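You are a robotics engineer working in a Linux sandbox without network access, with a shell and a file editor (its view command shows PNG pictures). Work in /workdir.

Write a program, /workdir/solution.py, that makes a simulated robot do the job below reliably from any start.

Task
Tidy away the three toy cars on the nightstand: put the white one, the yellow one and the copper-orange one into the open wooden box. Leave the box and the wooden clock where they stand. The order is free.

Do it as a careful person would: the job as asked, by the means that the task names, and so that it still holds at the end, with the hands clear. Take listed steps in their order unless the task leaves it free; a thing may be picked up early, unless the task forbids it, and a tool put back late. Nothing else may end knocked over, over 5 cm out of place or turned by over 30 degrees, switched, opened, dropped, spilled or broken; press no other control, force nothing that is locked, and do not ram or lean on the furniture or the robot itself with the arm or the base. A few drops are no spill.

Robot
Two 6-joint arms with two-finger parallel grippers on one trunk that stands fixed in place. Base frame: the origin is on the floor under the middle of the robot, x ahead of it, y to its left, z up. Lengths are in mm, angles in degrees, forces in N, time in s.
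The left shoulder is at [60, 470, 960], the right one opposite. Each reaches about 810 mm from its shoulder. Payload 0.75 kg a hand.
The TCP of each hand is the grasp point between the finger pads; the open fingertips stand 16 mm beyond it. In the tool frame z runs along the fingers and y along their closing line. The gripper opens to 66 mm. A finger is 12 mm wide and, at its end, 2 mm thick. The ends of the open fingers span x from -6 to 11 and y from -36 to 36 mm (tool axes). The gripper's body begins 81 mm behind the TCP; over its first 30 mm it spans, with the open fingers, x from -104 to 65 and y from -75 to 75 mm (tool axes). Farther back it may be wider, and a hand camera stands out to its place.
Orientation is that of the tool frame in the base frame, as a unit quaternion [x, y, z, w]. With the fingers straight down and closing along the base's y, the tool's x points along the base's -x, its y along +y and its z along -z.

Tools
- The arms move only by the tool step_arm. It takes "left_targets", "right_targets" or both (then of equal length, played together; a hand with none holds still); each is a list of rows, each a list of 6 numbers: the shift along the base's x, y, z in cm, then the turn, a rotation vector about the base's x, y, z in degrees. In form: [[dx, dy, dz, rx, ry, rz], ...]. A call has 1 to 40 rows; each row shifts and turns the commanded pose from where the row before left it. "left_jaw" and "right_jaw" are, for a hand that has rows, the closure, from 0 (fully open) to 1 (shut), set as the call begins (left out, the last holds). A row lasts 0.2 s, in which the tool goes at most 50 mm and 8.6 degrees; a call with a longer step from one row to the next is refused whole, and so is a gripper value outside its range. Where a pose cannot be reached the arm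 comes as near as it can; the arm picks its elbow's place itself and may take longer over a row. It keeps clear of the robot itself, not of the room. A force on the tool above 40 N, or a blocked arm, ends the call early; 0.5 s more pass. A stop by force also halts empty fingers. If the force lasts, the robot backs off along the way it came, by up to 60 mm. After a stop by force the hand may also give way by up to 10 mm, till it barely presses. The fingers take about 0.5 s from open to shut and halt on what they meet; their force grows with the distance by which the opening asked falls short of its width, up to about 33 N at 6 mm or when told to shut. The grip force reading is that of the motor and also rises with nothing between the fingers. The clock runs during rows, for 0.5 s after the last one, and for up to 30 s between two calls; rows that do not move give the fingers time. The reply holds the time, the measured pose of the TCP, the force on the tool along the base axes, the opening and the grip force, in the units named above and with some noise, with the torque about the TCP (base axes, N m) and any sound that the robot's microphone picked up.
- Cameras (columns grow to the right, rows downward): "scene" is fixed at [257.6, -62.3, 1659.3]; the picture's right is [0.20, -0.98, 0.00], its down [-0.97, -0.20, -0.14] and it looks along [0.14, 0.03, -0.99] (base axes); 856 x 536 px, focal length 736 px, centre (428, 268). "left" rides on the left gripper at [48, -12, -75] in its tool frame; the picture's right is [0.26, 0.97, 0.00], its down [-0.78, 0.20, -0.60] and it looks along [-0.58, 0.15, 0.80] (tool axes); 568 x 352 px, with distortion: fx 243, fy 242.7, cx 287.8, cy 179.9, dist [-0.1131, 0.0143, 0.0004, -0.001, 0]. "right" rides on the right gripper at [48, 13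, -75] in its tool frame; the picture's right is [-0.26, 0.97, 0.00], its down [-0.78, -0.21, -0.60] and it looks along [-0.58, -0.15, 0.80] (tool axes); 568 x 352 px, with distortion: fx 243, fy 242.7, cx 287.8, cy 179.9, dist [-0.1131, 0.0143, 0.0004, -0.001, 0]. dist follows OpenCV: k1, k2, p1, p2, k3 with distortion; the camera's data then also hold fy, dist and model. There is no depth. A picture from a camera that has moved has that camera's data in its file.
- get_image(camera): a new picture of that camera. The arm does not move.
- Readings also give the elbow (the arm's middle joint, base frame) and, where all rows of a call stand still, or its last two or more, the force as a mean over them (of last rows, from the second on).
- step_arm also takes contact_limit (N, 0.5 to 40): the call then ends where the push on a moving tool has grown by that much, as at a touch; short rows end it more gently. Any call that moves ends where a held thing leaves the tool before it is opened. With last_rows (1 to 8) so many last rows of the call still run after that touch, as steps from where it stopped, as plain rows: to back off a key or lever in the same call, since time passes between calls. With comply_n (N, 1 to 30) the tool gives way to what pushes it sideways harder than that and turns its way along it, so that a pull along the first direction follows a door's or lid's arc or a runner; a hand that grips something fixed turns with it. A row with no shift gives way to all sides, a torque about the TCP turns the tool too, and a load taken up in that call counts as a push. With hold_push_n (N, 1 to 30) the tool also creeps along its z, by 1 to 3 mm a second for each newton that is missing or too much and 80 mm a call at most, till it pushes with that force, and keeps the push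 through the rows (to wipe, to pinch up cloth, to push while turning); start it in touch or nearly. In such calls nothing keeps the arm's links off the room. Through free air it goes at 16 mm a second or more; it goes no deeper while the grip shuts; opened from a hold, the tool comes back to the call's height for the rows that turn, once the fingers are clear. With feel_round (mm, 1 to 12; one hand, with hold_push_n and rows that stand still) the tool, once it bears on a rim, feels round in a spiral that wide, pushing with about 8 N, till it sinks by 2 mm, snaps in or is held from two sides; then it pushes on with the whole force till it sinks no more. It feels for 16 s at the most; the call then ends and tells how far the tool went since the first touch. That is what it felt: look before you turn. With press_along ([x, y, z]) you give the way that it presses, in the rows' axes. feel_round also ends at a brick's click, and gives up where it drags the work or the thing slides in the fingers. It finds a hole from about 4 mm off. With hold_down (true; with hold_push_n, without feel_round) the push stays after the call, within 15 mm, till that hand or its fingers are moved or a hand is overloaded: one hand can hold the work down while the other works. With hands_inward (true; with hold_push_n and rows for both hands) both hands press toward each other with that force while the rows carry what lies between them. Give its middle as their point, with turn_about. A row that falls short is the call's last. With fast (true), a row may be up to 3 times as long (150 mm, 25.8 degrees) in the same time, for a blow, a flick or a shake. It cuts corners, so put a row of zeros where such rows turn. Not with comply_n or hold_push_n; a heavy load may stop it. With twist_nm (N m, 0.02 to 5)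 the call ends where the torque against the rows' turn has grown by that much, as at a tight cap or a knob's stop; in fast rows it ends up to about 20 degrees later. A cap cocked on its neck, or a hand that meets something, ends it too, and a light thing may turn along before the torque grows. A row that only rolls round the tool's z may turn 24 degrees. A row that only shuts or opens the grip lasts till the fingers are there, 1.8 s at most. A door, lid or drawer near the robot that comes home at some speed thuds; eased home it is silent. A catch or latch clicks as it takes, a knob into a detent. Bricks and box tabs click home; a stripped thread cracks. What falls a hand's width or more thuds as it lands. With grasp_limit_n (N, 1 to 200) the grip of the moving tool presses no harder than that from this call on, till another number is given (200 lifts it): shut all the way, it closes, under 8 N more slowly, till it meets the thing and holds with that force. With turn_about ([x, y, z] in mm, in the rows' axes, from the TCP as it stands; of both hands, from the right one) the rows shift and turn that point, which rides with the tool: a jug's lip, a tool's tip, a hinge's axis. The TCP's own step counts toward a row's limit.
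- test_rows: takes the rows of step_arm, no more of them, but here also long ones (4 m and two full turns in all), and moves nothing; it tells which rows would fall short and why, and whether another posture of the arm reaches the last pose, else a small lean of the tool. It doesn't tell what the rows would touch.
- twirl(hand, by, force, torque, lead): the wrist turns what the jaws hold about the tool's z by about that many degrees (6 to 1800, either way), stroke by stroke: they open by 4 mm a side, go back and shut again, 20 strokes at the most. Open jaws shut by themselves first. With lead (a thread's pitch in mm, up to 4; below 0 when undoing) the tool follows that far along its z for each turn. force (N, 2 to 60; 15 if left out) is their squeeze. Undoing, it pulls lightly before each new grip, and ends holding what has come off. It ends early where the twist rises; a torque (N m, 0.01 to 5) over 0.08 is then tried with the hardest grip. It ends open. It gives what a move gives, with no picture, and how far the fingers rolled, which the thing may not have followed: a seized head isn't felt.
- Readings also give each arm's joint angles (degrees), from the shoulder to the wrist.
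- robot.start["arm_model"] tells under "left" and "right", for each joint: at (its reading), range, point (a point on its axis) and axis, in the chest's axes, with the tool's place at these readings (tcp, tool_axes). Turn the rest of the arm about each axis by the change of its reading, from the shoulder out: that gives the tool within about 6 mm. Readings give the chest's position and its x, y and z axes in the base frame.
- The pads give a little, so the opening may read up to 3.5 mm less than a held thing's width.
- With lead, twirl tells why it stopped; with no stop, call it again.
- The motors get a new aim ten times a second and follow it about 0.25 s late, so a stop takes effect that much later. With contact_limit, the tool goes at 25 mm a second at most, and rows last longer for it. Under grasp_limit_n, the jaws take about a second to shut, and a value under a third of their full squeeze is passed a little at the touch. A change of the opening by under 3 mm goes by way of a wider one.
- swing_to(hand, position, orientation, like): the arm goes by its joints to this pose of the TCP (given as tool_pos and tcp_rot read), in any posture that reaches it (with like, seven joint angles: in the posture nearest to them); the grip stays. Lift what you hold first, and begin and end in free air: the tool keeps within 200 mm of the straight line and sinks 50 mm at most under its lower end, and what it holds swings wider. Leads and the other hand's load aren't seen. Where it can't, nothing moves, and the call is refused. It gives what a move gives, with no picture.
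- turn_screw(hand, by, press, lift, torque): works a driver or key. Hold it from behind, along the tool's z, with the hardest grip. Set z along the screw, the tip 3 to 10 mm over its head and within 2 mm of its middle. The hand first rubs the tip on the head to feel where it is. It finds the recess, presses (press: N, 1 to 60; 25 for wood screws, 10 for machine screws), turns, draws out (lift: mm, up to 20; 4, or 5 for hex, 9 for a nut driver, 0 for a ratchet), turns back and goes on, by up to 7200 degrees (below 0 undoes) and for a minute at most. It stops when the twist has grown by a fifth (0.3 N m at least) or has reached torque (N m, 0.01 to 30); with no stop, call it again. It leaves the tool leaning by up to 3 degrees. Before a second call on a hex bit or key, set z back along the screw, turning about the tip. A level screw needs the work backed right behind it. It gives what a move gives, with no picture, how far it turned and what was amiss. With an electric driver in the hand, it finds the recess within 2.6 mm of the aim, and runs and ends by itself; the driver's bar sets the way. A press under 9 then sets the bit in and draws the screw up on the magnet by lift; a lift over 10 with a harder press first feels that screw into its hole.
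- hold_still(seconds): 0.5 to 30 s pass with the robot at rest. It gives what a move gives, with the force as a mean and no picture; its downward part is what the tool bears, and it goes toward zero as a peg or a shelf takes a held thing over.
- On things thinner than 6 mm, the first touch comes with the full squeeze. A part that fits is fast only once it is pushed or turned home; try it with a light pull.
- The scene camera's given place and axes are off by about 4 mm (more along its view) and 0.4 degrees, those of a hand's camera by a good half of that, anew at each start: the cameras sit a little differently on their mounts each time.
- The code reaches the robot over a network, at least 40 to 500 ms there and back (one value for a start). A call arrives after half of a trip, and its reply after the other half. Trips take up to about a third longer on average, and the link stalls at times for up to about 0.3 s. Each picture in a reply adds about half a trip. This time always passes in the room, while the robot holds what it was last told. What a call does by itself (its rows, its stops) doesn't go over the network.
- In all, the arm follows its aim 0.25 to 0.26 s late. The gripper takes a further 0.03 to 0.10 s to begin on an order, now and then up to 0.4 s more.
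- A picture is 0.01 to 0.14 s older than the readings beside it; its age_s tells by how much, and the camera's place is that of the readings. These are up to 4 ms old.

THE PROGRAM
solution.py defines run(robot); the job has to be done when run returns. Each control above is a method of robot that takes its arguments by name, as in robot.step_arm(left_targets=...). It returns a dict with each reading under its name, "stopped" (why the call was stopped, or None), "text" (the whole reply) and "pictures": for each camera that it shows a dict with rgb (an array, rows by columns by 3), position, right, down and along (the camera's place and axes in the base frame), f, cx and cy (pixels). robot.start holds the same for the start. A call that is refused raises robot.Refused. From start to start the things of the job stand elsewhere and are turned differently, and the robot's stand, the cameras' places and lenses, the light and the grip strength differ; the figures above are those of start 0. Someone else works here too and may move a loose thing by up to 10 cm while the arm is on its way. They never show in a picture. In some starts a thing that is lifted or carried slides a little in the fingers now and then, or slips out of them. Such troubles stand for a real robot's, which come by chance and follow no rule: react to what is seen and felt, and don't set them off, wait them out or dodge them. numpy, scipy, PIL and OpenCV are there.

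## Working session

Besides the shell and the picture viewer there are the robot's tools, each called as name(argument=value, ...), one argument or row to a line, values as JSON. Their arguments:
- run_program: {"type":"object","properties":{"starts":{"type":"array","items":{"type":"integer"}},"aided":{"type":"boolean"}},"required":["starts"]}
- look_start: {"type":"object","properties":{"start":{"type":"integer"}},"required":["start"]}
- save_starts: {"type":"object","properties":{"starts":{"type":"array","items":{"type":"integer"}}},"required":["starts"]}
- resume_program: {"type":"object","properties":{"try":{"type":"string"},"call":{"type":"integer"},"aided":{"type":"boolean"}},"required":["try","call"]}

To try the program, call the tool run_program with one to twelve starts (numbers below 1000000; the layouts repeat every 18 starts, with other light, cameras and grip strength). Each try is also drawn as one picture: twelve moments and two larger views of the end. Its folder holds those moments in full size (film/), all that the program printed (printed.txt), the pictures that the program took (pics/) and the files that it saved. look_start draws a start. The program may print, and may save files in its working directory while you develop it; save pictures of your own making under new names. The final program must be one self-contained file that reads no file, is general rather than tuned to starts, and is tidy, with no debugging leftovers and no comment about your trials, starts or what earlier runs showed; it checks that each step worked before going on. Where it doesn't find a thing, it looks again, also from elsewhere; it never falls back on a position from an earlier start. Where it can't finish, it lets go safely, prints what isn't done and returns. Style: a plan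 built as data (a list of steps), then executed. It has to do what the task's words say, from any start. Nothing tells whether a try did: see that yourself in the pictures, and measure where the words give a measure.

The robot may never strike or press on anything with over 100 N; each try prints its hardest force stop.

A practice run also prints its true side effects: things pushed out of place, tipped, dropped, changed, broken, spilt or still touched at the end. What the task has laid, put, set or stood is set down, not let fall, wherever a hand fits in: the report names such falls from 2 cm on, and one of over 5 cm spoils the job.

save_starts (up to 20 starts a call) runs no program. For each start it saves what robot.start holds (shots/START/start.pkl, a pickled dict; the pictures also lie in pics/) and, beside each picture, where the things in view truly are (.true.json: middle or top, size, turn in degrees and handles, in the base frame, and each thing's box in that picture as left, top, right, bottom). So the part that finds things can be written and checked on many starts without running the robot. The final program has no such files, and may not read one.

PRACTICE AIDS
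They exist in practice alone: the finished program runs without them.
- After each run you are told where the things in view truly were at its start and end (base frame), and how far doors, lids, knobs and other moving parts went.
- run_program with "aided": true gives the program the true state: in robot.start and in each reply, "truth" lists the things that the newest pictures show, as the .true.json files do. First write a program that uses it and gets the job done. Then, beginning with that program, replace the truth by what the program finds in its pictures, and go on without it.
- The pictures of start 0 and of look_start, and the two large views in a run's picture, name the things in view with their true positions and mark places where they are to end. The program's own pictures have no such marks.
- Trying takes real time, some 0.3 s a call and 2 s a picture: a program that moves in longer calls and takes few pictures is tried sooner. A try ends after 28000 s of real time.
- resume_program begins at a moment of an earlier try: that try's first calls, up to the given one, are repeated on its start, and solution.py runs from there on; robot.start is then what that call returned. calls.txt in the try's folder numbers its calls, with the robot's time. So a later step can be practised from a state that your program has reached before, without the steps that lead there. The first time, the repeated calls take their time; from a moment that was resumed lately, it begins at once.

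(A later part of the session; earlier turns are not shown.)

```bash
cd /workdir && cat parts/p4.py
```

```text
# ---------------------------------------------------------------- finding the things

def car_solids():
    """The painted and the dark parts of a car, about its middle, nose along x."""
    side = [(-36, -4.5), (36, -4.5), (36, 0.5), (12, 3), (-36, 3)]
    painted = [solid([(x, y, z) for x, z in side for y in (-10.5, 10.5)]),
               block((-11.5, 11.5), (-14, 14), (-4.5, 0.5)),
               block((-12.5, 4.5), (-9, 9), (9, 10)),
               block((-36, -30), (-13, 13), (5.5, 7))]
    tyre = [(6 * np.cos(a), 6 * np.sin(a) - 4) for a in np.arange(8) * np.pi / 4]
    dark = [solid(list(product((-18.5, 12.5), (-8, 8), [3])) + list(product((-12.5, 4.5), (-8.5, 8.5), [9.2])))]
    dark += [solid([(axle + x, y, z) for x, z in tyre for y in ys]) for axle in (-21, 21) for ys in ((11, 14), (-14, -11))]
    return painted, dark


CAR_PAINTED, CAR_DARK = car_solids()
BOX_INSIDE = BOX - BOX_WALL
BOX_SOLIDS = ([block((side * BOX_INSIDE[0], side * BOX[0]), (-BOX[1], BOX[1]), (0, BOX_HEIGHT)) for side in (-1, 1)]
              + [block((-BOX[0], BOX[0]), (side * BOX_INSIDE[1], side * BOX[1]), (0, BOX_HEIGHT)) for side in (-1, 1)]
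              + [block((-BOX[0], BOX[0]), (-BOX[1], BOX[1]), (0, BOX_FLOOR))])
BOX_STROKES = np.concatenate([block_strokes(BOX, 0, BOX_HEIGHT, 7), block_strokes(BOX_INSIDE, BOX_FLOOR, BOX_HEIGHT, 7)])
BOX_RIMS = [np.concatenate([strokes_along(np.roll(rectangle(half, BOX_HEIGHT), side, 0)[:2], 7, False)
                            for half in (BOX, BOX_INSIDE)]) for side in range(4)]


@dataclass
class World:
    """Where the things are. A thing that has not been found is None; such a car is left out."""
    lamp: np.ndarray
    stand: np.ndarray
    box: np.ndarray = None
    clock: np.ndarray = None
    cars: dict = field(default_factory=dict)
    rolls: dict = field(default_factory=dict)       # how far each car has rolled over from its pose

    def in_box(self, points):
        if self.box is None:
            return np.zeros(points.shape[:-1], bool)
        return block_distance(local(self.box, points)[..., :2], BOX_INSIDE) < 0

    def ground(self, points):
        """The height of what a car at these points would stand on."""
        return TOP + BOX_FLOOR * self.in_box(points)

    def parked(self, points, yaw):
        """The poses of a car that stands at these points."""
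        return standing(points[..., 0], points[..., 1], self.ground(points) + CAR[2], yaw)

    def move_box(self, pose):
        """Note a new pose of the box; the cars in it go along."""
        if self.box is not None:
            pose = facing(pose, self.box)
            self.cars |= {name: pose @ inverse(self.box) @ self.cars[name] for name in self.boxed_cars()}
        self.box = pose

    def boxed_cars(self):
        return [name for name, pose in self.cars.items() if self.in_box(pose[:3, 3])]

    def on_stand(self, step, rim):
        """A grid of points on the nightstand, which reaches beyond its edges by rim."""
        flat = combinations(*[np.arange(-half - rim, half + rim, step) for half in STAND], [0])
        return place(self.stand, flat)

    def shows(self, eye, points):
        """Which of these points neither the box nor the clock hides from this eye."""
        shown = np.ones(len(points), bool)
        for pose, solids in ((self.box, BOX_SOLIDS[:4]), (self.clock, [centred_block(CLOCK + 8)])):
            if pose is not None:
                rays = local(pose, points) - local(pose, eye)
                shown &= cast(solids, local(pose, eye), unit(rays))[0] > length(rays) - 6
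        return shown


def best_of(poses, scores, count, spacing):
    """The best poses, no two of them within spacing of each other."""
    scores, chosen = scores.copy(), []
    while len(chosen) < count and scores.max() > -np.inf:
        chosen.append(poses[scores.argmax()])
        scores[apart(poses, chosen[-1]) < spacing] = -np.inf
    return chosen


def surest(fits):
    """Of several fits, each of which ends in its score, the best."""
    return max(fits, key=lambda fit: fit[-1])


def nudged(pose, x, y, z, yaw, pitch=0.0, roll=0.0):
    return pose @ shift(x, y, z) @ turn(2, yaw) @ turn(1, pitch) @ turn(0, roll)


def settle(view, pose, strokes, spread, blurs, count=96, pull=0.0):
    """Fit a thing's strokes to the edges near this pose; blurs are in mm."""
    for blur in blurs:
        pixels = blur * view.scale(pose[:3, 3])
        row, score = maximise(lambda rows: view.edge_fit(nudged(pose, *rows.T), strokes, pixels), spread, count, pull)
        pose, spread = nudged(pose, *row), np.multiply(spread, 0.4)
    return pose, score


def find_room(view):
    """The pendant by its wires and the nightstand below it by its outline."""
    x, y, phase = combinations(np.arange(250, 760, 9), np.arange(-450, 450, 9), np.arange(0, 360 / LAMP_LOOPS, 2.5)).T
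    poses = standing(x, y, 0, phase)
    lower = lamp_strokes(110)
    lower = lower[(lower[:, :, 1:].min(1)[:, 1] < 1300) & (length(lower[:, 1] - lower[:, 0]) > 30)]
    outline = strokes_along(rectangle(STAND, 0), 12)
    found = []
    for lamp in best_of(poses, view.edge_fit(poses, lower, 4.0), 4, 25):
        lamp, lamp_score = settle(view, lamp, lamp_strokes(25), [5, 5, 0.1, 1.5], (3.5, 2.5))
        yaw, dx, dy = combinations(np.arange(-45, 45, 1.5), np.arange(-16, 17, 4), np.arange(-16, 17, 4)).T
        yaw += np.degrees(np.arctan2(lamp[1, 3], lamp[0, 3]))
        stands = standing(lamp[0, 3] + dx, lamp[1, 3] + dy, TOP, yaw) @ shift(*-LAMP_OVER_STAND)
        stand = stands[view.edge_fit(stands, outline[::2], 2.5).argmax()]
        stand, stand_score = settle(view, stand, outline, [2, 2, 0.1, 0.6], (2.0,))
        found.append((World(lamp, stand), lamp_score + 0.5 * stand_score))
    return surest(found)


def cover_lamp(view, lamp):
    for ends in place(lamp, lamp_strokes(80).reshape(-1, 3)).reshape(-1, 2, 3):
        if local(view.pose, ends)[:, 2].min() > 30:
            view.cover_line(ends, 5)
    ring = place(turn(2, np.arange(0, 360, 20)), np.array([[37.0, 0, 0]]))[:, 0]
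    for low, high in ((1170, 1245), (1435, 1460)):
        hub = place(lamp, np.vstack([ring + [0, 0, low], ring + [0, 0, high]]))
        if local(view.pose, hub)[:, 2].min() > 30:
            view.cover(hub)


def cover_fingers(view, tool, gap):
    for side, heights in product((-1, 1), ((FINGER_TIP + 2, -40), (-40, -54, -66))):
        corners = [(edge * (width + 1.5), side * (gap / 2 + y), z) for z in heights
                   for width, thick in [finger_section(z)] for edge in (-1, 1) for y in (-2, thick + 3)]
        view.cover(place(tool, np.array(corners)))


def wood_colour(view, world, known=None):
    """The colour of the nightstand's top in this picture, or the known one if too little of it shows."""
    points = world.on_stand(8, -15)
    if world.box is not None:
        eye = local(world.box, view.eye)
        points = points[cast(BOX_SOLIDS, eye, unit(local(world.box, points) - eye))[1] < 0]
    pixels = view.pixels(points[view.sees(points)])
    if len(pixels) > 150:
        return np.median(view.read(view.colour, pixels), 0)
    return np.median(view.colour, (0, 1)) if known is None else known


def likeness(view, colour, tolerance):
    """For each pixel, from 0 to 1, how near its hue is to this colour's."""
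    offset = (blurred(view.colour, 1.0)[..., 1:] - view.wood[1:] - colour) / tolerance
    return np.exp(-0.5 * (offset ** 2).sum(-1)).astype(np.float32)


def filling(view, image, poses, inside, outside):
    """For each pose, how much more the image holds at the inside points than at the outside ones."""
    image = np.dstack([image * view.clear, view.clear])

    def share(points):
        sums = view.read(image, view.pixels(place(poses, points))).sum(1)
        return sums[:, 0] / (sums[:, 1] + 0.15 * len(points))

    return share(inside) - share(outside)


def find_box(view, world):
    """The box anywhere on the nightstand, by its rim and its brown inside; with a score."""
    x, y, _ = world.on_stand(10, -45).T
    poses = standing(x[:, None], y[:, None], TOP, np.arange(0, 180, 6)).reshape(-1, 4, 4)
    brown = likeness(view, (0.10, 0.12), (0.05, 0.06))
    inside = combinations(np.linspace(-55, 55, 4), np.linspace(-97, 97, 6), [BOX_HEIGHT])
    outside = strokes_along(rectangle(BOX + 25, BOX_HEIGHT / 2), 40)[:, 0]
    fill = filling(view, brown, poses, inside[::2], outside[::2])
    poses, fill = poses[fill > 0.4 * fill.max()], fill[fill > 0.4 * fill.max()]
    if not len(poses):
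        return None, 0.0
    rim = strokes_along(rectangle(BOX - BOX_WALL / 2, BOX_HEIGHT), 16)
    found = []
    for pose in best_of(poses, view.edge_fit(poses, rim, 6 * view.scale(world.stand[:3, 3])) + 0.2 * fill, 4, 14):
        pose, score = settle(view, pose, in_sight(view, pose, BOX_STROKES, BOX_SOLIDS), [5, 5, 0.1, 3], (3.0, 1.5))
        found.append((pose, score + 0.2 * filling(view, brown, pose[None], inside, outside)[0]))
    return surest(found)


def shown_strokes(view, box, strokes):
    strokes = in_sight(view, box, strokes, BOX_SOLIDS)
    return strokes[view.sees(place(box, strokes.mean(1)))]


def settle_box(view, pose, loose):
    """Fit the box near this pose from close by; if loose, it may also be raised and tilted."""
    strokes = shown_strokes(view, pose, BOX_STROKES)
    middle = strokes.mean((0, 1))
    start, spread = pose @ shift(*middle), [4, 4, 3.5, 2, 2, 2] if loose else [3, 3, 0, 1]
    fits = [settle(view, start @ shift(x, y), strokes - middle, spread, (2.2, 1.0), pull=0.001)
            for x, y in combinations(*[(-BOX_WALL, 0, BOX_WALL)] * 2)]
    return surest([(fit, score - (apart(fit, start) / 80) ** 2) for fit, score in fits])[0] @ shift(*-middle)


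def rim_score(view, pose):
    """How well the worst of the box's rims that are in view lies on edges."""
    rims = [shown_strokes(view, pose, rim) for rim in BOX_RIMS]
    return min((view.edge_fit(pose[None], rim, 2.0)[0] for rim in rims if len(rim) > 12), default=0.0)


def clock_faces():
    """Points on the clock's front, sides and top, and the outward normal at each."""
    points, normals = [], []
    for axis, side in ((0, -1), (1, -1), (1, 1), (2, 1)):
        marks = [np.linspace(4 - half, half - 4, round(half / 9) + 1) for half in CLOCK]
        marks[axis] = [side * CLOCK[axis]]
        points.append(combinations(*marks))
        normals.append(np.tile(side * np.eye(3)[axis], (len(points[-1]), 1)))
    return np.vstack(points), np.vstack(normals)


def find_clock(view, world):
    """The clock anywhere on the nightstand, by its orange case, its tan dial and its edges; with a score."""
    def fill(poses, some=slice(None)):
        eyes = place(inverse(poses), view.eye[None])
        shown = np.maximum((unit(eyes - points[some]) * normals[some]).sum(-1), 0)
        votes = view.read(colours, view.pixels(place(poses, points[some])))
        return 4 * (shown * np.where(on_dial[some], votes[..., 1], votes[..., 0])).mean(1)

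    points, normals = clock_faces()
    on_dial = block_distance(points[:, 1:], CLOCK[1:]) < -9
    orange, tan = likeness(view, (0.23, 0.28), (0.06, 0.09)), likeness(view, (0.055, 0.22), (0.04, 0.07))
    colours = (2 * np.dstack([orange, np.maximum(orange, tan)]) - 1) * view.clear[..., None]
    x, y, _ = world.on_stand(10, -15).T
    poses = standing(x[:, None], y[:, None], TOP + CLOCK[2], yaw_of(world.stand) + np.arange(-30, 31, 15))
    poses, strokes, found = poses.reshape(-1, 4, 4), block_strokes(CLOCK[:2], -CLOCK[2], CLOCK[2], 8), []
    for pose in best_of(poses, fill(poses, slice(None, None, 3)), 5, 18):
        def score(rows):
            tries = nudged(pose, *rows.T)
            return fill(tries) + 0.5 * view.edge_fit(tries, edges, 2.5 * view.scale(pose[:3, 3]))

        edges = in_sight(view, pose, strokes, [centred_block(CLOCK)])
        row, best = maximise(score, [9, 9, 0, 6], count=96, pull=0.002)
        found.append((nudged(pose, *row), best))
    return surest(found)


# ---------------------------------------------------------------- finding the cars

SURE_CAR = 0.45                              # the least score of a car that is found
CAR_SURROUND = centred_block(CAR + (7, 6, 3))
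# For each ground and paint, the colours of the four parts of a car's image: ground, top, flank, dark.
LIVERIES = CHANNEL_WEIGHT * np.array([[(ground, paint, np.add(paint, (-0.22, 0, 0)), DARK) for paint in PAINTS.values()]
                                      for ground in ((0, 0, 0), BOX_WOOD)], np.float32)


def level_grid(pose, half, step):
    """A grid of points in the xy plane of a pose, with a point at its origin."""
    xs, ys = (step * np.arange(-(size // step), size // step + 1) for size in half)
    return place(pose, combinations(xs, ys, [0])).reshape(len(xs), len(ys), 3)


def car_image(eye, pose, roll, grid):
    """Look at a car through a grid: the point met, in the pose's axes, and a flag for each of the four parts."""
    body = shift(0, 0, (CAR[1] - CAR[2]) * bool(roll % 180)) @ turn(0, roll)
    eye = local(pose @ body, eye)
    rays = unit(local(pose @ body, grid.reshape(-1, 3)) - eye)
    reach, met, normal = cast(CAR_PAINTED + CAR_DARK, eye, rays)
    part = np.select([met >= len(CAR_PAINTED), met < 0, normal @ body[2, :3] > 0.5], [3, 0, 1], 2)
    parts = (part[:, None] == np.arange(4)) & (cast([CAR_SURROUND], eye, rays)[1] == 0)[:, None]
    passing = np.clip(-(rays[:, 1:] @ eye[1:]) / (rays[:, 1:] ** 2).sum(1), length(eye) - 30, length(eye) + 30)
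    return place(body, eye + rays * np.where(met < 0, passing, reach)[:, None]), parts.astype(np.float32)


def car_scores(sums, parts, boxed):
    """How well each paint correlates with each of many patches of a picture, from the sums of its moments
    over the four parts. A patch counts for less where it is faint or partly hidden.
    """
    shown = np.maximum(sums[..., 4].sum(1), 1e-3)[:, None, None]
    shares, colours = sums[..., 4] / shown[:, 0], sums[..., :3] / shown
    mean = colours.sum(1)
    common = np.tensordot(colours - shares[..., None] * mean[:, None], LIVERIES, ((1, 2), (2, 3)))
    own = np.tensordot(shares, length(LIVERIES) ** 2, (1, 2)) - length(np.tensordot(shares, LIVERIES, (1, 2))) ** 2
    seen = sums[..., 3].sum(1)[:, None, None] / shown - length(mean)[:, None, None] ** 2
    own = np.maximum(own, 0.05)
    scores = common / np.sqrt(own * np.maximum(seen, 0.75 * own)) * np.minimum(shown / (0.8 * parts.sum()), 1) ** 0.45
    return scores[np.arange(len(sums)), np.asarray(boxed, int)]


def settle_car(view, world, name, pose, roll, spread, blurs, ground=1.0):
    """Fit a car near this pose; returns its pose and a score, which is zero if another paint fits better.

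    The ground around the car counts with the given weight.
    """
    def scores(rows):
        seen = view.read(moments, view.pixels(place(nudged(pose, *rows.T), points)))
        return car_scores(unhidden.T @ seen, parts, world.in_box(pose[:3, 3]))

    paint = list(PAINTS).index(name)
    for blur in blurs:
        points, parts = car_image(view.eye, pose, roll, level_grid(pose, (56, 44), 0.8 + 0.8 * blur))
        points, parts = points[parts.any(1)], parts[parts.any(1)] * np.float32((ground, 1, 1, 1))
        unhidden = parts * world.shows(view.eye, place(pose, points))[:, None]
        moments = view.moments(0.7 * blur * view.scale(pose[:3, 3]))
        row, score = maximise(lambda rows: scores(rows)[:, paint], spread, count=64, pull=0.003)
        score *= scores(row[None]).argmax() == paint
        pose, spread = nudged(pose, *row), np.multiply(spread, 0.5)
    return pose, score


def find_cars(view, world, names, area, half, roll=0):
    """Search a rectangle of the nightstand for these cars, rolled over so far; returns a pose and a score for each."""
    step = 3.3
    grid = level_grid(area, np.add(half, 25), step)
    grid[..., 2] = world.ground(grid) + CAR[2]
    points, pixels = grid.reshape(-1, 3), view.pixels(grid)
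    shown = (world.shows(view.eye, points) & (unit(view.eye - points)[:, 2] > 0.4)).reshape(grid.shape[:2])
    seen = view.sees(grid) & shown
    middle = grid[seen].mean(0) if seen.any() else area[:3, 3]
    plan = view.read(view.moments(1.3 * view.scale(middle)), pixels) * shown[..., None]
    possible = ((block_distance(local(area, points), half) <= 0) & (block_distance(local(world.stand, points), STAND) < 0)
                & (blurred(seen.astype(np.float32), 3).ravel() > 0.3))
    if not possible.any():
        return {name: (None, 0.0) for name in names}
    points, frame = points[possible], standing(*middle, yaw_of(area))
    boxed, window, yaws, scores = world.in_box(points), level_grid(frame, (47, 47), step), np.arange(0, 360, 20), []
    for yaw in yaws:
        parts = car_image(view.eye, frame @ turn(2, yaw), roll, window)[1]
        sums = [cv2.filter2D(plan, -1, part.reshape(window.shape[:2]), borderType=cv2.BORDER_CONSTANT) for part in parts.T]
        scores.append(car_scores(np.stack(sums, 2).reshape(-1, 4, 5)[possible], parts, boxed))
    found = {}
    for name in names:
        fits = np.array(scores)[..., list(PAINTS).index(name)]
        poses = standing(*points.T, yaw_of(area) + yaws[fits.argmax(0)])
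        likely = fits.max(0) >= fits.max() - 0.15
        rough = [settle_car(view, world, name, pose @ turn(2, nose), roll, [4, 3, 0, 7], [2.5])
                 for pose in best_of(poses[likely], fits.max(0)[likely], 3, 25) for nose in (0, 180)]
        found[name] = settle_car(view, world, name, surest(rough)[0], roll, [1.5, 1.5, 0, 3], [1.0])
    return found


def seek_cars(view, world, names, area, half, upright=()):
    """The pose, roll and score of each of these cars that the picture shows. One that is not found on its
    wheels is sought on its sides and roof, unless it is known to be upright.
    """
    fits = {name: [] for name in names}
    for roll in (0, 90, 180, 270):
        sought = [name for name in names if not roll or (name not in upright and fits[name][0][-1] < SURE_CAR)]
        for name, (pose, score) in find_cars(view, world, sought, area, half, roll).items() if sought else ():
            fits[name].append((pose, roll, score - 0.06 * bool(roll)))
    return {name: surest(some) for name, some in fits.items() if surest(some)[-1] > SURE_CAR}
```

```bash
cd /workdir && cat parts/p5.py
```

```text
# ---------------------------------------------------------------- keeping clear

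LAMP_OUTLINE = np.array([(0, 1005), (97, 1005), (158, 1148), (37, 1450)], float)        # radius, z
WALL = (shift(STAND[0] + 510), np.array([500.0, 3000.0, 3000.0]))                       # in the nightstand's axes
BEDPOST = (shift(130, -STAND[1] - 185), np.array([70.0, 80.0, 3000.0]))
CAR_BALLS = combinations((-23, -8, 8, 23), [0], [0], [CAR[1]])
MM_PER_DEGREE = np.array([8.0, 8.0, 6.0, 2.5, 3.5, 1.2])
TOO_RISKY = 0.8


def lamp_distance(points):
    radius, height = length(points[..., :2]), points[..., 2]
    squared, inside = np.inf, True
    for (r, z), (dr, dz) in zip(LAMP_OUTLINE.tolist(), np.diff(LAMP_OUTLINE, axis=0).tolist()):
        along = np.clip(((radius - r) * dr + (height - z) * dz) / (dr * dr + dz * dz), 0, 1)
        squared = np.minimum(squared, (radius - r - along * dr) ** 2 + (height - z - along * dz) ** 2)
        inside = inside & ((radius - r) * dz < (height - z) * dr)
    return np.where(inside, -1, 1) * np.sqrt(squared)


def box_distance(points):
    """Signed distance from the walls of the box."""
    beside = block_distance(points, BOX - BOX_WALL / 2)
    return block_distance(np.stack([beside, points[..., 2]], -1), (BOX_WALL / 2, BOX_HEIGHT))


def spline_matrix(samples):
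    """Turns ten knots into so many samples of a smooth curve from the first knot to the last."""
    return BSpline(np.clip(np.arange(-3, 11), 0, 7), np.eye(10), 3)(np.linspace(0, 7, samples))


class Space:
    """The room as one arm has to mind it. A risk is near 0 in free air and about 1 at a touch.

    Each obstacle is a pose, a signed distance in its axes, and the mm over which its risk fades.
    """

    def __init__(self, world, arm, other_arm_balls, without=None, failures=()):
        self.world, self.arm, self.failures = world, arm, failures
        back_strip = world.stand @ shift(STAND[0] - 70), (70, STAND[1], 2 * CLOCK[2])
        blocks = [(shift(*arm.drift) @ DESK[0], DESK[1], 8)]
        blocks += [(*(back_strip if world.clock is None else (world.clock, CLOCK)), 9)]
        blocks += [(world.stand @ pose, half, 10) for pose, half in (WALL, BEDPOST)]
        blocks += [(pose, CAR, 3) for name, pose in world.cars.items() if name != without]
        self.obstacles = [(world.lamp, lamp_distance, 11)] + [(world.box, box_distance, 5)] * (world.box is not None)
        self.obstacles += [(pose, partial(block_distance, half=half), fade) for pose, half, fade in blocks]
        balls = [*zip(*other_arm_balls), *[(arm.shoulder + height * UP, 78) for height in (-70, 15)]]
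        self.obstacles += [(shift(*middle), lambda points, radius=radius: length(points) - radius, 10)
                           for middle, radius in balls]

    def ball_risk(self, middles, radii, airborne, caution=1.0):
        """The risk of sets of balls; the airborne ones among them have to clear the ground as well."""
        def square(distance, fade):
            return np.exp(np.clip(2 * (radii - distance) / (fade * caution), -30, 60)).sum(-1)

        squares = square(np.where(airborne, middles[..., 2] - self.world.ground(middles), np.inf), 6)
        centres = middles.mean(-2)
        extent = (length(middles - centres[..., None, :]) + radii).max(-1)
        for pose, distance, fade in self.obstacles:
            near = distance(local(pose, centres)) < extent + 6 * fade * caution
            squares[near] += square(distance(local(pose, middles[near])), fade)
        return np.sqrt(squares)

    def risk(self, joints, gap, load=None, landing=False, caution=1.0):
        """The risk of postures; load is the pose of a held car in the tool's axes."""
        forearm, tool = self.arm.links(joints)
        hand = hand_balls(gap)
        parts = [(tool, hand[:FINGER_BALLS], not landing), (tool, hand[FINGER_BALLS:], True),
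                 (forearm, FOREARM_BALLS, True)]
        risk = np.exp(np.minimum(-1.8 - joint_room(joints), 30))
        if load is not None:
            parts.append((tool @ load, CAR_BALLS, not landing))
            risk += 0.2 * expit(block_distance(local(self.world.stand, tool[..., :3, 3]), STAND) / 15)
        return risk + np.sqrt(sum(self.ball_risk(place(pose, balls[:, :3]), balls[:, 3], airborne, caution) ** 2
                                  for pose, balls, airborne in parts))

    def rate(self, stages, gap, loads=None):
        """The greatest risk along each of many short moves near the ground, given as poses for each stage.

        A move counts as riskier if its first stage is near a posture that has failed.
        """
        joints = self.arm.joints(np.array(stages)).reshape(len(stages), -1, 6)
        risks = np.where(joint_room(joints).min(0) > 0, 0.0, np.inf)
        for stage in joints:
            left = np.flatnonzero(risks < 4 * TOO_RISKY)
            for some in np.array_split(left, 1 + len(left) // 1000):
                load = None if loads is None else loads[some]
                risks[some] = np.maximum(risks[some], self.risk(stage[some], gap, load, landing=True))
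        for failure in self.failures:
            risks += 0.25 * np.exp(-(length((joints[0] - failure) * MM_PER_DEGREE) / 60) ** 2)
        return risks.reshape(stages[0].shape[:-2])

    def raised(self, tools, height, lean):
        """The tool higher up, and leaning so that the wrist comes down toward the shoulder."""
        x, y, z = np.moveaxis(tools[..., :3, 3], -1, 0)
        bearing = np.degrees(np.arctan2(y - self.arm.shoulder[1], x - self.arm.shoulder[0]))
        return standing(x, y, z + height, bearing) @ turn(1, -lean) @ turn(2, -bearing) @ shift(-x, -y, -z) @ tools

    def seeds(self, start, goal):
        """Rough ways between two postures as ten knots each: straight, or by raised and drawn-in postures."""
        def via(joints, height, lean):
            found = self.arm.joints(self.raised(self.arm.tool(joints), height, lean))
            return np.clip(joints + wrap(found - joints), JOINT_LOW, JOINT_HIGH)

        ways = [(0, 0), (50, 10), (90, 10), (90, 30), (-90, 20)]
        seeds = [np.linspace(start, goal, 10)]
        for first, second, drawn_in in product(ways, ways, (0, 1)):
            ends = via(start, *first), via(goal, *second)
            middle = np.mean(ends, 0) + drawn_in * np.array([0, -20, 25, 0, 0, 0])
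            corners = np.column_stack([start, ends[0], middle, ends[1], goal])
            seeds.append(np.column_stack([np.interp(range(10), (0, 2, 4.5, 7, 9), joint) for joint in corners]))
        return np.array(seeds)

    def route(self, start, goal, gap, load=None, landing=False):
        """The clearest smooth path of postures, and whether it is clear enough."""
        def toll(joints):
            return np.log1p(self.risk(joints, gap, load, landing, caution=1.4))

        def cost(free, span):
            knots = np.vstack([start * MM_PER_DEGREE, free.reshape(-1, 6), goal * MM_PER_DEGREE])
            tolls = toll((spline @ knots + probes) / MM_PER_DEGREE)
            steps, stiffness = np.diff(knots, axis=0), 0.03 * (len(knots) - 1) / span
            slope = span * spline.T @ ((tolls[1:] - tolls[0]).T / 0.05) / len(spline)
            slope = slope[1:-1] - 2 * stiffness * np.diff(steps, axis=0)
            return span * tolls[0].mean() + stiffness * (steps ** 2).sum(), slope.ravel()

        spline, probes, seeds = spline_matrix(40), 0.05 * np.eye(7, 6, -1)[:, None], self.seeds(start, goal)
        spans = length(np.diff(seeds, axis=1) * MM_PER_DEGREE).sum(1) + 20
        least = 1.1 * self.risk(np.array([start, goal]), gap, load, landing).max()
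        found = []
        for index in np.argsort(spans * (toll(spline @ seeds).mean(1) + 0.03))[[0, 2, 6, 14]]:
            fit = minimize(cost, (seeds[index, 1:-1] * MM_PER_DEGREE).ravel(), (spans[index],), "L-BFGS-B", jac=True,
                           options={"maxfun": 70})
            path = spline_matrix(160) @ np.vstack([start, fit.x.reshape(-1, 6) / MM_PER_DEGREE, goal])
            found.append((self.risk(path, gap, load, landing).max(), path))
            if found[-1][0] < max(0.25, least):
                break
        peak, path = min(found, key=lambda entry: entry[0])
        return path, peak < max(TOO_RISKY, least)


# ---------------------------------------------------------------- choosing where to take and leave a car

GRIP_POINT = 8.0                             # where on the fingers a car is held, as z of the tool
PICK_GAP, REST_GAP, RELEASE_GAP = 50.0, 33.0, 39.0
STANDOFF = 60.0                              # the hand looks at a car from this far back
HOVER = 85.0                                 # and at the box from this far above the set-down
TILTS = np.arange(-50.0, 51.0, 5.0)
BEST_TILT = -10.0                            # the hand's camera looks down the more steeply, the lower the tilt
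RELAY_COST, TOO_COSTLY = 0.15, 3.0


def gripping(points, yaw, tilt, roll, gap):
    """Poses of the tool whose fingers straddle these points of the ground, the lowest tip touching it."""
    lean = turn(2, yaw) @ turn(0, roll) @ turn(1, -tilt) @ FINGERS_DOWN @ shift(0, 0, -GRIP_POINT)
    lowest = place(lean, combinations((-6, 6), (-gap / 2, gap / 2), [FINGER_TIP]))[..., 2].min(-1)
    return shift(points[..., 0], points[..., 1], points[..., 2] - lowest) @ lean


def load_at(tilt):
    """The pose, in the tool's axes, of a car that was gripped at this tilt."""
    return inverse(gripping(np.zeros(3), 0.0, tilt, 0.0, 0.0)) @ shift(0, 0, CAR[2])


def tilt_and_offset(load):
    """The tilt at which a held car is level, and how it is slid and turned from where load_at has it."""
    tilt = np.degrees(np.arctan(-load[2, 0] / load[0, 0]))
    offset = inverse(load_at(tilt)) @ load
    return tilt, standing(offset[0, 3], 0, 0, wrap(yaw_of(offset), 180))


def footing(cars):
    """The points of the ground under cars at these poses."""
    return cars[..., :3, 3] - CAR[2] * UP


def pitch_cost(degrees):
    """The cost of setting a car down with one end so much lower than the other."""
    return 0.03 * (degrees / 10) ** 2 + 0.01 * (degrees / 10) ** 4


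def approach_cost(space, tools, tilt):
    stages = [tools @ shift(0, 0, -back) for back in (0, STANDOFF / 2, STANDOFF)]
    return space.rate(stages, PICK_GAP) + 0.06 * ((tilt - BEST_TILT) / 45) ** 2


def grips(space, car):
    """Poses of the tool that take this car, and their costs; the first axis runs over TILTS."""
    flip, skew, roll = combinations((0, 180), np.arange(-30, 31, 5), np.arange(-15, 16, 5)).T
    tools = gripping(footing(car), yaw_of(car) + flip + skew, TILTS[:, None], roll, PICK_GAP)
    awkward = 0.1 * (skew / 15) ** 2 + 0.3 * (skew / 30) ** 4 + 0.2 * (roll / 10) ** 2 + 0.3 * (roll / 15) ** 4
    return tools, approach_cost(space, tools, TILTS[:, None]) + awkward


@dataclass
class Rests:
    """Ways to set a car down: where it will stand, the tool there and above it, its tilt, and the cost."""
    spots: np.ndarray
    tools: np.ndarray
    hovers: np.ndarray
    tilts: np.ndarray
    costs: np.ndarray

    def __getitem__(self, which):
        return Rests(*(values[which] for values in vars(self).values()))

    def costs_after(self, tilt):
        """The costs for a car that was gripped at this tilt, or at each of several."""
        return self.costs + pitch_cost(self.tilts - np.asarray(tilt)[..., None])


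def rests_in_box(space, offset):
    """Ways to set a car down in the box: a random search that keeps the best one of each kind."""
    def rated(rows):
        x, y, yaw, tilt, roll, lean = rows.T
        spots = space.world.box @ standing(x, y, BOX_FLOOR + CAR[2], yaw)
        tools = gripping(footing(spots @ inverse(offset)), yaw_of(spots) - yaw_of(offset), tilt, roll, REST_GAP)
        stages = [space.raised(tools, HOVER * part, lean * part ** 1.5) for part in (0.05, 1, 0.35, 0.7)]
        costs = space.rate(stages, REST_GAP, load_at(tilt) @ offset) + 1.5 * pitch_cost(roll) + 0.02 * (lean / 30) ** 2
        return Rests(spots, tools, stages[1], tilt, costs)

    low, high = np.array([-42, -85, -180, -50, -22, -10]), np.array([42, 85, 180, 50, 22, 45])
    random = np.random.default_rng(0)
    rows = random.uniform(0.8 * low, 0.8 * high, (12000, 6)) * (1, 1, 1.25, 1.25, 1, 1)
    for spread in (1.0, 0.7, 0.5, 0.3, 0.0):
        rests = rated(rows)
        order = np.argsort(rests.costs)[:np.isfinite(rests.costs).sum()]
        kept = order[np.sort(np.unique(rows[order, :4] // (20, 14, 20, 25), axis=0, return_index=True)[1])[:700]]
        varied = np.repeat(rows[kept], 5, 0) + spread * random.normal(0, (7, 9, 12, 8, 7, 10), (5 * len(kept), 6))
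        varied[:, 2] = wrap(varied[:, 2])
        rows = np.vstack([rows[kept], np.clip(varied, low, high)])
    return rests[kept]


def crowding(spots, later, to_come):
    """For each spot in the box: what it adds to the cost of the cars to come, which have the later rests."""
    later = later[np.argsort(later.costs)[:400]]
    if not to_come or not len(spots) or not len(later.spots):
        return 0.0
    outline = np.vstack([combinations((-36, -18, 0, 18, 36), (-14, 14), [0]), combinations((-9, 9), (-24, 24), [0])])
    points = place(later.spots, outline)

    def costs_beside(cars):
        gaps = np.array([block_distance(local(car, points), CAR[:2]).min(-1) for car in cars])
        return later.costs + np.where(gaps > 0, 1.5 * np.exp(-np.abs(gaps) / 3), 9.0)

    costs = costs_beside(spots)
    if to_come > 1:
        second = np.argsort(costs, axis=1)[:, :48:3]
        third = np.maximum(costs[:, None], costs_beside(later.spots)[second]).min(-1)
        costs = np.take_along_axis(costs, second, 1) + third
    return costs.min(1) - costs.min()


def box_rests(spaces, to_come, offset=np.eye(4)):
    """For each hand, ways to set a car down in the box, with the cost of the room that it takes."""
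    options = {hand: rests_in_box(space, offset) for hand, space in spaces.items()}
    joined = Rests(*map(np.concatenate, zip(*(vars(rests).values() for rests in options.values()))))
    joined.costs = joined.costs + crowding(joined.spots, joined, to_come)
    owners = np.repeat(list(options), [len(rests.costs) for rests in options.values()])
    return {hand: joined[owners == hand] for hand in options}


def relay_rests(spaces, in_box):
    """For each hand, ways to set a car down on the nightstand, at the cost of boxing it from there."""
    some_space = next(iter(spaces.values()))
    world = some_space.world
    points = world.on_stand(25, -45)
    spots = world.parked(points[~world.in_box(points)][:, None], np.arange(0, 180, 20)).reshape(-1, 4, 4)
    spots = spots[some_space.ball_risk(place(spots, CAR_BALLS[:, :3]), CAR_BALLS[:, 3], False, 2.0) < 0.15]
    some_tilts = TILTS[::2]
    spots = np.tile(np.array([spots, spots @ turn(2, 180)]), (len(some_tilts), 1, 1, 1, 1))
    tilts = np.broadcast_to(some_tilts[:, None, None], spots.shape[:3])
    tools = gripping(footing(spots), yaw_of(spots), tilts, 0.0, PICK_GAP)
    costs = {hand: approach_cost(space, tools, tilts) for hand, space in spaces.items()}
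    choices = [in_box]
    for _ in range(2):
        onward = np.min([costs[hand] + rests.costs_after(some_tilts).min(1, initial=np.inf)[:, None, None]
                         for choice in choices for hand, rests in choice.items()], (0, 1, 2))
        totals = {hand: costs[hand] + onward + RELAY_COST for hand in spaces}
        choices.append({hand: Rests(spots, tools, tools @ shift(0, 0, -STANDOFF), tilts, total)[np.isfinite(total)]
                        for hand, total in totals.items()})
    return choices[-1]


@dataclass
class Move:
    """One car taken by one hand and set down in the box or, to be taken again, on the nightstand."""
    cost: float
    car: str
    hand: str
    tilt: float
    grip: np.ndarray
    rest: Rests


def best_move(grip_options, rest_options):
    """The cheapest move, from grips for each car and hand and from rests for each hand; or None."""
    moves = []
    for (car, hand), (tools, costs) in grip_options.items():
        rests = rest_options[hand]
        totals = costs.min(1)[:, None] + rests.costs_after(TILTS)
        if (totals < TOO_COSTLY).any():
            take, leave = np.unravel_index(totals.argmin(), totals.shape)
            moves.append(Move(totals.min(), car, hand, TILTS[take], tools[take, costs[take].argmin()], rests[leave]))
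    return min(moves, key=lambda move: move.cost, default=None)
```

```bash
cd /workdir && sed -n 1,420p parts/p6.py
```

```text
# ---------------------------------------------------------------- moving a hand

TOUCH_STEP = 3.0
FRICTION_PLAY = 0.1                          # degrees within which a joint's friction turns round
THINNEST_HOLD = 12.0                         # the least gap of fingers that hold a car
USUAL_OFFSETS = np.array([0.7, 0.4, 0.4, 2.0, 1.5, 2.0])     # of the joints from their readings
USUAL_DRIFT, USUAL_MISS = 9.0, 2.0           # of all that the scene camera shows, and of one edge


class Hitch(Exception):
    """A step did not work."""


def turns_between(poses):
    """The rotation vector from each pose to the next."""
    return Rotation.from_matrix(poses[1:, :3, :3] @ np.swapaxes(poses[:-1, :3, :3], 1, 2)).as_rotvec(degrees=True)


class Hand:
    """Moves one arm along postures, and knows what it holds."""

    def __init__(self, robot, name):
        self.robot, self.name, self.arm = robot, name, Arm(name, robot.start)
        self.offsets = np.zeros(6)           # by how much the joints truly differ from their readings
        self.read(robot.start)
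        self.aim = self.joints               # the posture that the last command was meant to give
        self.drag = np.zeros(6)              # from -1 to 1: the way in which each joint last moved
        self.car = self.load = None          # the name of a held car, and its pose in the tool's axes
        self.way_back = None                 # the move that puts a held car back where it was taken
        self.goal = self.refuge = None       # poses of the tool: the one it is after, and one to draw back to
        self.failures = []                   # postures of the goals that it has given up
        self.own_view = View(robot.start["pictures"][name])      # its camera in the tool's axes
        self.own_view.pose = inverse(self.tool) @ self.own_view.pose
        cover_fingers(self.own_view, np.eye(4), OPEN)

    def locate(self, read_tool):
        self.joints = self.arm.joints(shift(*self.arm.drift) @ read_tool) + self.offsets

    def read(self, reply):
        tool = shift(*reply[f"{self.name}_tool_pos"])
        tool[:3, :3] = Rotation.from_quat(reply[f"{self.name}_tcp_rot"]).as_matrix()
        self.locate(tool)
        self.gap, self.push = reply[f"{self.name}_finger_gap"], reply[f"{self.name}_force"][2]

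    def correct(self, offsets, drift):
        self.aim, self.joints = self.aim + offsets - self.offsets, self.joints + offsets - self.offsets
        self.offsets, self.arm.drift = offsets, drift

    @property
    def tool(self):
        return self.arm.tool(self.joints)

    def play(self, postures, gap=None, drag=None):
        """One call through these postures; the drag follows from their steps unless it is given."""
        postures, drags = np.array([self.aim, *postures]), [self.drag]
        for step in np.diff(postures, axis=0):
            drags.append(np.clip(drags[-1] + step / FRICTION_PLAY, -1, 1) if drag is None else drag)
        poses = self.arm.command(postures - self.offsets, np.array(drags))
        rows = np.hstack([np.diff(poses[:, :3, 3], axis=0) / 10, turns_between(poses)])
        pieces = 1 + np.maximum(length(rows[:, :3]) / 4.5, length(rows[:, 3:]) / 8).astype(int)
        rows = np.repeat(rows / pieces[:, None], pieces, 0)
        jaw = {} if gap is None else {f"{self.name}_jaw": 1 - gap / OPEN}
        reply = self.robot.step_arm(**{f"{self.name}_targets": rows.tolist()}, **jaw)
        self.read(reply)
        self.aim, self.drag = postures[-1], drags[-1]
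        if reply["stopped"]:
            self.aim, self.drag = self.joints, np.zeros(6)
            self.read(self.robot.hold_still(seconds=0.8))
        if self.car and self.gap < THINNEST_HOLD:
            car, self.car, self.load = self.car, None, None
            raise Hitch(f"the {car} car slipped out of the fingers")
        if reply["stopped"]:
            raise Hitch(f"the {self.name} arm was stopped: {reply['stopped']}")

    def set_gap(self, gap):
        self.play([self.aim] * 4, gap)

    def follow(self, path, pace=8.0):
        """Go along a path at so many mm a row, and correct the course after each call."""
        tools = self.arm.tool(path)
        ways = np.maximum(length(np.diff(path, axis=0) * MM_PER_DEGREE), apart(tools[1:], tools[:-1]))
        clock = np.cumsum([0, *np.maximum(ways / pace, length(turns_between(tools)) / 6)])
        ticks = np.linspace(0, clock[-1], int(clock[-1]) + 2)[1:]
        postures = np.column_stack([np.interp(ticks, clock, joint) for joint in path.T])
        for some in np.array_split(postures, 1 + len(postures) // 13):
            self.play([*some, some[-1]])
            self.aim = self.joints
            if apart(self.tool, self.arm.tool(some[-1])) > 35:
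                raise Hitch(f"the {self.name} arm does not follow its path")

    def settle(self, tool, tolerance=1.5):
        """Go straight to a pose nearby, and correct until the readings agree with it."""
        goal = self.arm.joints(tool)
        if joint_room(goal) < -2:
            raise Hitch(f"the {self.name} arm does not reach there")
        for _ in range(3):
            if apart(self.tool, tool) > tolerance or length(turns_between(np.array([self.tool, tool]))) > tolerance:
                self.follow(np.linspace(self.aim, goal, 8))
        if apart(self.tool, tool) > tolerance + 5:
            raise Hitch(f"something holds the {self.name} hand back")

    def touch(self, direction, farthest):
        """Creep down until the hand stops following, and ease it off; tells whether it touched."""
        start, gone, pushes = self.arm.tool(self.aim), [0.0], [self.push]
        for way in np.arange(TOUCH_STEP, farthest + 2 * TOUCH_STEP, TOUCH_STEP):
            self.play([self.arm.joints(shift(*(way * direction)) @ start)])
            gone.append((self.tool - start)[:3, 3] @ direction)
            stalled = len(gone) > 2 and gone[-1] - gone[-3] < 0.9 * TOUCH_STEP
            pressing = gone[-1] - gone[-2] < TOUCH_STEP / 2 and self.push > max(np.median(pushes), 7) + 7
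            pushes.append(self.push)
            if stalled or pressing:
                self.ease_off()
                return True
        self.aim = self.joints
        return False

    def ease_off(self):
        """Pull against the joints' friction, harder and harder, until the hand just comes off the ground."""
        ground, goal = self.tool[2, 3], self.arm.joints(shift(0, 0, 1) @ self.tool)
        drag = np.clip(2 * (goal - self.joints) / FRICTION_PLAY, -1, 1)
        lead = (self.arm.command(goal, drag) - self.arm.command(goal, 0 * drag))[2, 3]
        for part in np.arange(0.2, 2.2, 1.5 / max(lead, 4)):
            self.play([goal], drag=part * drag)
            if self.tool[2, 3] > ground + 0.5:
                break
        self.aim, self.drag = self.joints, drag


@dataclass
class Sighting:
    """Strokes (k x 2 x 3) of a thing, as a hand's camera and as the scene camera showed them."""
    hand: Hand
    reading: np.ndarray                      # the joint angles as they were read
    seen: np.ndarray                         # in the axes of the hand's camera
    charted: np.ndarray

    def misses(self):
        """By how many mm the ends of the charted strokes miss the seen ones, with the arm as it is corrected."""
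        camera = self.hand.arm.tool(self.reading + self.hand.offsets) @ self.hand.own_view.pose
        across = unit(np.cross(self.seen[:, :1], self.seen[:, 1:]))
        return (local(camera, self.charted) * across).sum(-1).ravel()


def reconcile(hands, sightings):
    """Find the joints' offsets and the scene camera's drift that best explain all sightings, and correct the hands."""
    def misses(errors):
        for hand, offsets in zip(hands, errors[2:].reshape(-1, 6)):
            hand.correct(offsets * USUAL_OFFSETS, np.append(errors[:2] * USUAL_DRIFT, 0.0))
        return np.concatenate([errors, *[sighting.misses() / USUAL_MISS for sighting in sightings]])

    misses(least_squares(misses, np.zeros(2 + 6 * len(hands)), loss="soft_l1", f_scale=1.5).x)


# ---------------------------------------------------------------- the steps

SURE_ROOM, SURE_BOX, SURE_CLOCK, SURE_RIM = 0.19, 0.17, 0.35, 0.09    # the least scores of a thing that is found
CLEAR_CAR = 0.6                              # the least score of a car that is found against expectation
FAINT_GROUND = 0.15                          # the weight of the ground around a car whose place is known
MOVED = 36.0                                 # a car that is seen this far from its place has moved
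NEAR = 24.0                                  # the last look at a car is from this far back
DOORS_GAP = 26.6                             # what the gap reads when a car is held squarely by its doors


class Job:
    """What the robot knows, and the steps that plans are made of. A step that fails raises Hitch."""

    def __init__(self, robot):
        self.robot = robot
        self.hands = {name: Hand(robot, name) for name in ("left", "right")}
        self.world, self.room_known = None, False
        self.charted = {}                    # the poses of the box and the cars at the last look from above
        self.sightings = []
        self.wood = {}                       # for each camera, the colour that the nightstand has in it
        self.done = set()                    # the cars that have been seen in the box
        self.missing = set()                 # the things that the last look did not show
        self.unseen = None                   # points of the nightstand, and for each the need to see it
        self.mirages = []                    # names and poses of cars that were not there at a closer look
        self.doubted_grips = []              # the names of the cars that were let go for a poor grip
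        self.doubted_box = None              # a pose of the box that a close look did not bear out

    # -- helpers

    def space(self, hand, without=None):
        other, = (other for other in self.hands.values() if other is not hand)
        return Space(self.world, hand.arm, other.arm.bulk(other.joints), without or hand.car, hand.failures)

    def spaces(self, without=None):
        return {name: self.space(hand, without) for name, hand in self.hands.items()}

    def cars_to_come(self):
        """How many cars will need room in the box after the next one."""
        return len(PAINTS) - len(self.world.boxed_cars()) - 1

    def travel(self, hand, tool, without=None, landing=False, insist=False):
        """Plan a route to a pose of the tool and follow it, the slower the tighter it is."""
        space = self.space(hand, without)
        path, clear = space.route(hand.aim, hand.arm.joints(tool), hand.gap, hand.load, landing)
        if not clear and not insist:
            raise Hitch(f"the {hand.name} arm has no clear way")
        hand.follow(path, 8 + 26 / (1 + space.risk(path[1:], hand.gap, hand.load, landing) / 0.03))

    def view(self, camera):
        """A new picture, with the arms and the pendant masked."""
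        view = View(self.robot.get_image(camera=camera)["pictures"][camera])
        if camera in self.hands:
            hand = self.hands[camera]
            hand.locate(view.pose @ inverse(hand.own_view.pose))
            view.pose = hand.tool @ hand.own_view.pose
            cover_fingers(view, hand.tool, hand.gap)
        for hand in self.hands.values():
            if hand.name != camera:
                view.cover_balls(*hand.arm.balls(hand.joints, hand.gap))
        if self.room_known:
            if camera == "scene":
                cover_lamp(view, self.world.lamp)
            view.wood = self.wood[camera] = wood_colour(view, self.world, self.wood.get(camera))
        return view

    def calibrate(self, hand, view, name, pose, strokes):
        """Correct the arms and the view by a charted thing that the view shows; returns the thing's corrected pose."""
        seen = inverse(view.pose) @ pose
        if name in self.charted:
            charted = facing(self.charted[name], pose)
            self.sightings.append(Sighting(hand, hand.joints - hand.offsets, place(seen, strokes), place(charted, strokes)))
            reconcile(self.hands.values(), self.sightings)
            view.pose = hand.tool @ hand.own_view.pose
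        return view.pose @ seen

    def note_car(self, name, pose, roll):
        self.world.cars[name], self.world.rolls[name] = pose, roll
        self.done = self.done | {name} if self.world.in_box(pose[:3, 3]) else self.done - {name}

    def spot(self, view, things):
        """Search a picture for these things and note those that it shows; returns the others."""
        world, missing = self.world, set(things)
        if "box" in things:
            pose, score = find_box(view, world)
            if score > SURE_BOX:
                world.move_box(pose)
                missing.remove("box")
        if "clock" in things:
            pose, score = find_clock(view, world)
            if score > SURE_CLOCK:
                world.clock = pose
                missing.remove("clock")
        names = [name for name in PAINTS if name in things]
        for name, (pose, roll, score) in seek_cars(view, world, names, world.stand, STAND, self.done).items():
            unlikely = name in self.done and apart(pose, world.cars[name]) > 20
            unlikely |= any(other == name and apart(pose, mirage) < 25 for other, mirage in self.mirages)
            if score > CLEAR_CAR or not unlikely:
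                self.note_car(name, pose, roll)
                missing.remove(name)
        return missing

    def sight(self, hand, name):
        """Note a car as the hand's camera shows it near where it should be."""
        world, view = self.world, self.view(hand.name)
        expected, roll = world.cars[name], world.rolls[name]
        fit = seek_cars(view, world, [name], expected, (MOVED + 6, MOVED + 6)).get(name)
        if fit is None:
            pose, score = settle_car(view, world, name, expected, roll, [7, 7, 0, 5], (2.5, 1.2), FAINT_GROUND)
            fit = pose, roll, score
        pose, roll, score = fit
        if score < SURE_CAR or apart(pose, expected) > MOVED:
            self.mirages += [] if name in world.boxed_cars() else [(name, expected)]
            raise Hitch(f"the {name} car is not where it should be")
        pose, _ = settle_car(view, world, name, pose, roll, [2, 2, 4, 1.5], [0.7], 0.5)
        pose = self.calibrate(hand, view, name, pose, strokes_along(rectangle(CAR[[1, 1]], 0), 100))
        self.note_car(name, standing(*pose[:3, 3], yaw_of(pose)), roll)
        return world.cars[name]

    def sight_load(self, hand, view, skews=(0,)):
        """See how the held car sits in the fingers, and mask it; tells whether it was seen."""
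        pose, score = surest([settle_car(view, self.world, hand.car, hand.tool @ hand.load @ turn(2, skew),
                                         self.world.rolls[hand.car], [7, 1, 4, 3, 10], (2.5, 1.4, 0.8), FAINT_GROUND)
                              for skew in skews])
        if score > SURE_CAR:
            hand.load = inverse(hand.tool) @ pose
        view.cover(place(hand.tool @ hand.load, combinations(*[(-half - 2, half + 2) for half in CAR])))
        return score > SURE_CAR

    def sight_box(self, hand, view):
        """See from close by where the box and the cars in it are."""
        world = self.world
        strokes = shown_strokes(view, world.box, BOX_STROKES)
        pose = settle_box(view, world.box, loose=True) if len(strokes) >= 40 else None
        if pose is not None and rim_score(view, pose) > SURE_RIM:
            self.calibrate(hand, view, "box", pose, strokes[::len(strokes) // 10])
            world.move_box(settle_box(view, world.box, loose=False))
        elif self.doubted_box is None or apart(world.box, self.doubted_box) > 20:
            self.doubted_box = world.box
            raise Hitch("the box is not where it should be")
        for name in world.boxed_cars():
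            pose, score = settle_car(view, world, name, world.cars[name], world.rolls[name], [4, 4, 0, 4], (2.0, 1.0))
            if score > CLEAR_CAR:
                world.cars[name] = pose

    # -- looking

    def find_room(self):
        self.room_known = False
        self.world, score = find_room(self.view("scene"))
        self.room_known = score > SURE_ROOM

    def park(self, hand):
        """Draw an arm in beside its shoulder, where it hides little of the nightstand."""
        outward = np.sign(hand.arm.shoulder[1])
        postures = combinations(outward * np.arange(-20, 41, 10), (-15, -30), [125], [0], [75], (-90, 0, 90))
        middles, radii = hand.arm.balls(postures, OPEN)
        eye = np.array(self.robot.start["pictures"]["scene"]["position"])
        shadows = eye + (middles - eye) * ((eye[2] - TOP) / (eye[2] - middles[..., 2:]))
        hiding = expit((2 * radii - block_distance(local(self.world.stand, shadows), STAND)) / 15).mean(1)
        ways = length((postures - hand.aim) * MM_PER_DEGREE)
        best = np.argmin(5 * self.space(hand).risk(postures, OPEN) + hiding + 2e-5 * ways)
        if ways[best] > 40:
            self.travel(hand, hand.arm.tool(postures[best]), insist=True)
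        hand.goal = hand.refuge = None

    def look(self):
        """Find what the scene camera shows, and note where it cannot see."""
        if not self.room_known:
            self.find_room()
        if not self.room_known:
            raise Hitch("the nightstand is not to be seen")
        world, view = self.world, self.view("scene")
        missing = self.spot(view, {"box", "clock", *PAINTS})
        self.charted = {name: pose for name, pose in {"box": world.box, **world.cars}.items() if name not in missing}
        self.missing = missing - self.done - (set() if world.clock is None else {"clock"})
        points = world.parked(world.on_stand(20, -10), 0)[:, :3, 3]
        shown = view.read(blurred(view.clear, 12 * view.scale(points[0])), view.pixels(points))
        need = 1.1 - shown * world.shows(view.eye, points)
        for name in self.missing & set(world.cars):
            need += 3 * (length(points - world.cars[name][:3, 3]) < 60)
            if name not in world.boxed_cars():
                del world.cars[name]
        self.unseen = points, need

    def peek(self, hand, tool):
        """Search for the missing things with a hand's camera."""
        hand.set_gap(OPEN)
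        self.travel(hand, tool)
        self.missing = self.spot(self.view(hand.name), self.missing)

    # -- taking a car

    def reach(self, hand, move):
        hand.goal = move.grip
        hand.set_gap(PICK_GAP)
        self.travel(hand, move.grip @ shift(0, 0, -STANDOFF))
        hand.refuge = hand.tool

    def choose_grip(self, hand, move):
        """Look at the car, and choose the grip anew for where it is seen."""
        pose = self.sight(hand, move.car)
        tools, costs = grips(self.space(hand, move.car), pose)
        costs += pitch_cost(TILTS - move.rest.tilts)[:, None]
        costs += 0.003 * length((hand.arm.joints(tools) - hand.arm.joints(move.grip)) * MM_PER_DEGREE)
        best = np.unravel_index(costs.argmin(), costs.shape)
        if costs[best] > min(move.cost + 0.8, TOO_COSTLY):
            raise Hitch(f"the {hand.name} hand has no good grip on the {move.car} car")
        move.tilt, move.grip = TILTS[best[0]], tools[best]

    def close_in(self, hand, move):
        """Come near the car, and correct until the camera shows it in line with the fingers."""
        self.travel(hand, move.grip @ shift(0, 0, -NEAR), landing=True)
        for _ in range(3):
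            hand.settle(move.grip @ shift(0, 0, -NEAR), 2.5)
            before = self.world.cars[move.car]
            pose = facing(self.sight(hand, move.car), before)
            if apart(pose, before) > 12 or abs(wrap(yaw_of(pose) - yaw_of(before))) > 12:
                raise Hitch(f"the {move.car} car has moved")
            move.grip = pose @ inverse(before) @ move.grip
            if np.all(np.abs(local(move.grip, hand.tool[:3, 3])[:2]) < 5):
                return
        raise Hitch(f"the {hand.name} hand does not come to rest over the {move.car} car")

    def grip(self, hand, move):
        """Feel down for the nightstand with the car between the fingers, and shut them."""
        hand.settle(move.grip @ shift(0, 0, -11), 2.5)
        hand.touch(move.grip[:3, 2], 22)
        if hand.tool[2, 3] - move.grip[2, 3] > 10:
            raise Hitch(f"the {hand.name} hand met something above the {move.car} car")
        hand.set_gap(0.0)
        if hand.gap < THINNEST_HOLD:
            raise Hitch(f"the {hand.name} hand did not get hold of the {move.car} car")
        pose = self.world.cars[move.car]
        self.charted.pop(move.car, None)
        hand.car, hand.load = move.car, facing(load_at(move.tilt) @ shift(0, 0, -1), inverse(move.grip) @ pose)
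        hand.way_back = replace(move, rest=Rests(pose, move.grip, move.grip @ shift(0, 0, -STANDOFF), move.tilt, 0.0))

    def check_grip(self, hand):
        """A car that is held by a wheel or an end would swing. If the gap is odd, look, and let go of such a car."""
        if abs(hand.gap - DOORS_GAP) < 1.6:
            return
        seen = self.sight_load(hand, self.view(hand.name), (-25, 0, 25))
        central = seen and abs(tilt_and_offset(hand.load)[1][0, 3]) < 9
        if not central and self.doubted_grips.count(hand.car) < 3:
            self.doubted_grips.append(hand.car)
            hand.car = hand.load = None
            hand.set_gap(PICK_GAP)
            raise Hitch(f"the {hand.name} hand got a poor grip on the {self.doubted_grips[-1]} car")

    def lift(self, hand):
        hand.settle(shift(0, 0, 20) @ hand.tool, 5.0)

    # -- leaving a car

    def carry(self, hand, move):
        hand.goal, hand.refuge = move.rest.tools, None
        self.travel(hand, move.rest.hovers)
        hand.refuge = hand.tool

    def check_load(self, hand):
        self.sight_load(hand, self.view(hand.name))

    def choose_place(self, hand, move):
        """Look at the held car and into the box, and choose the place anew for what is seen."""
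        for _ in range(3):
            view = self.view(hand.name)
            self.sight_load(hand, view)
```

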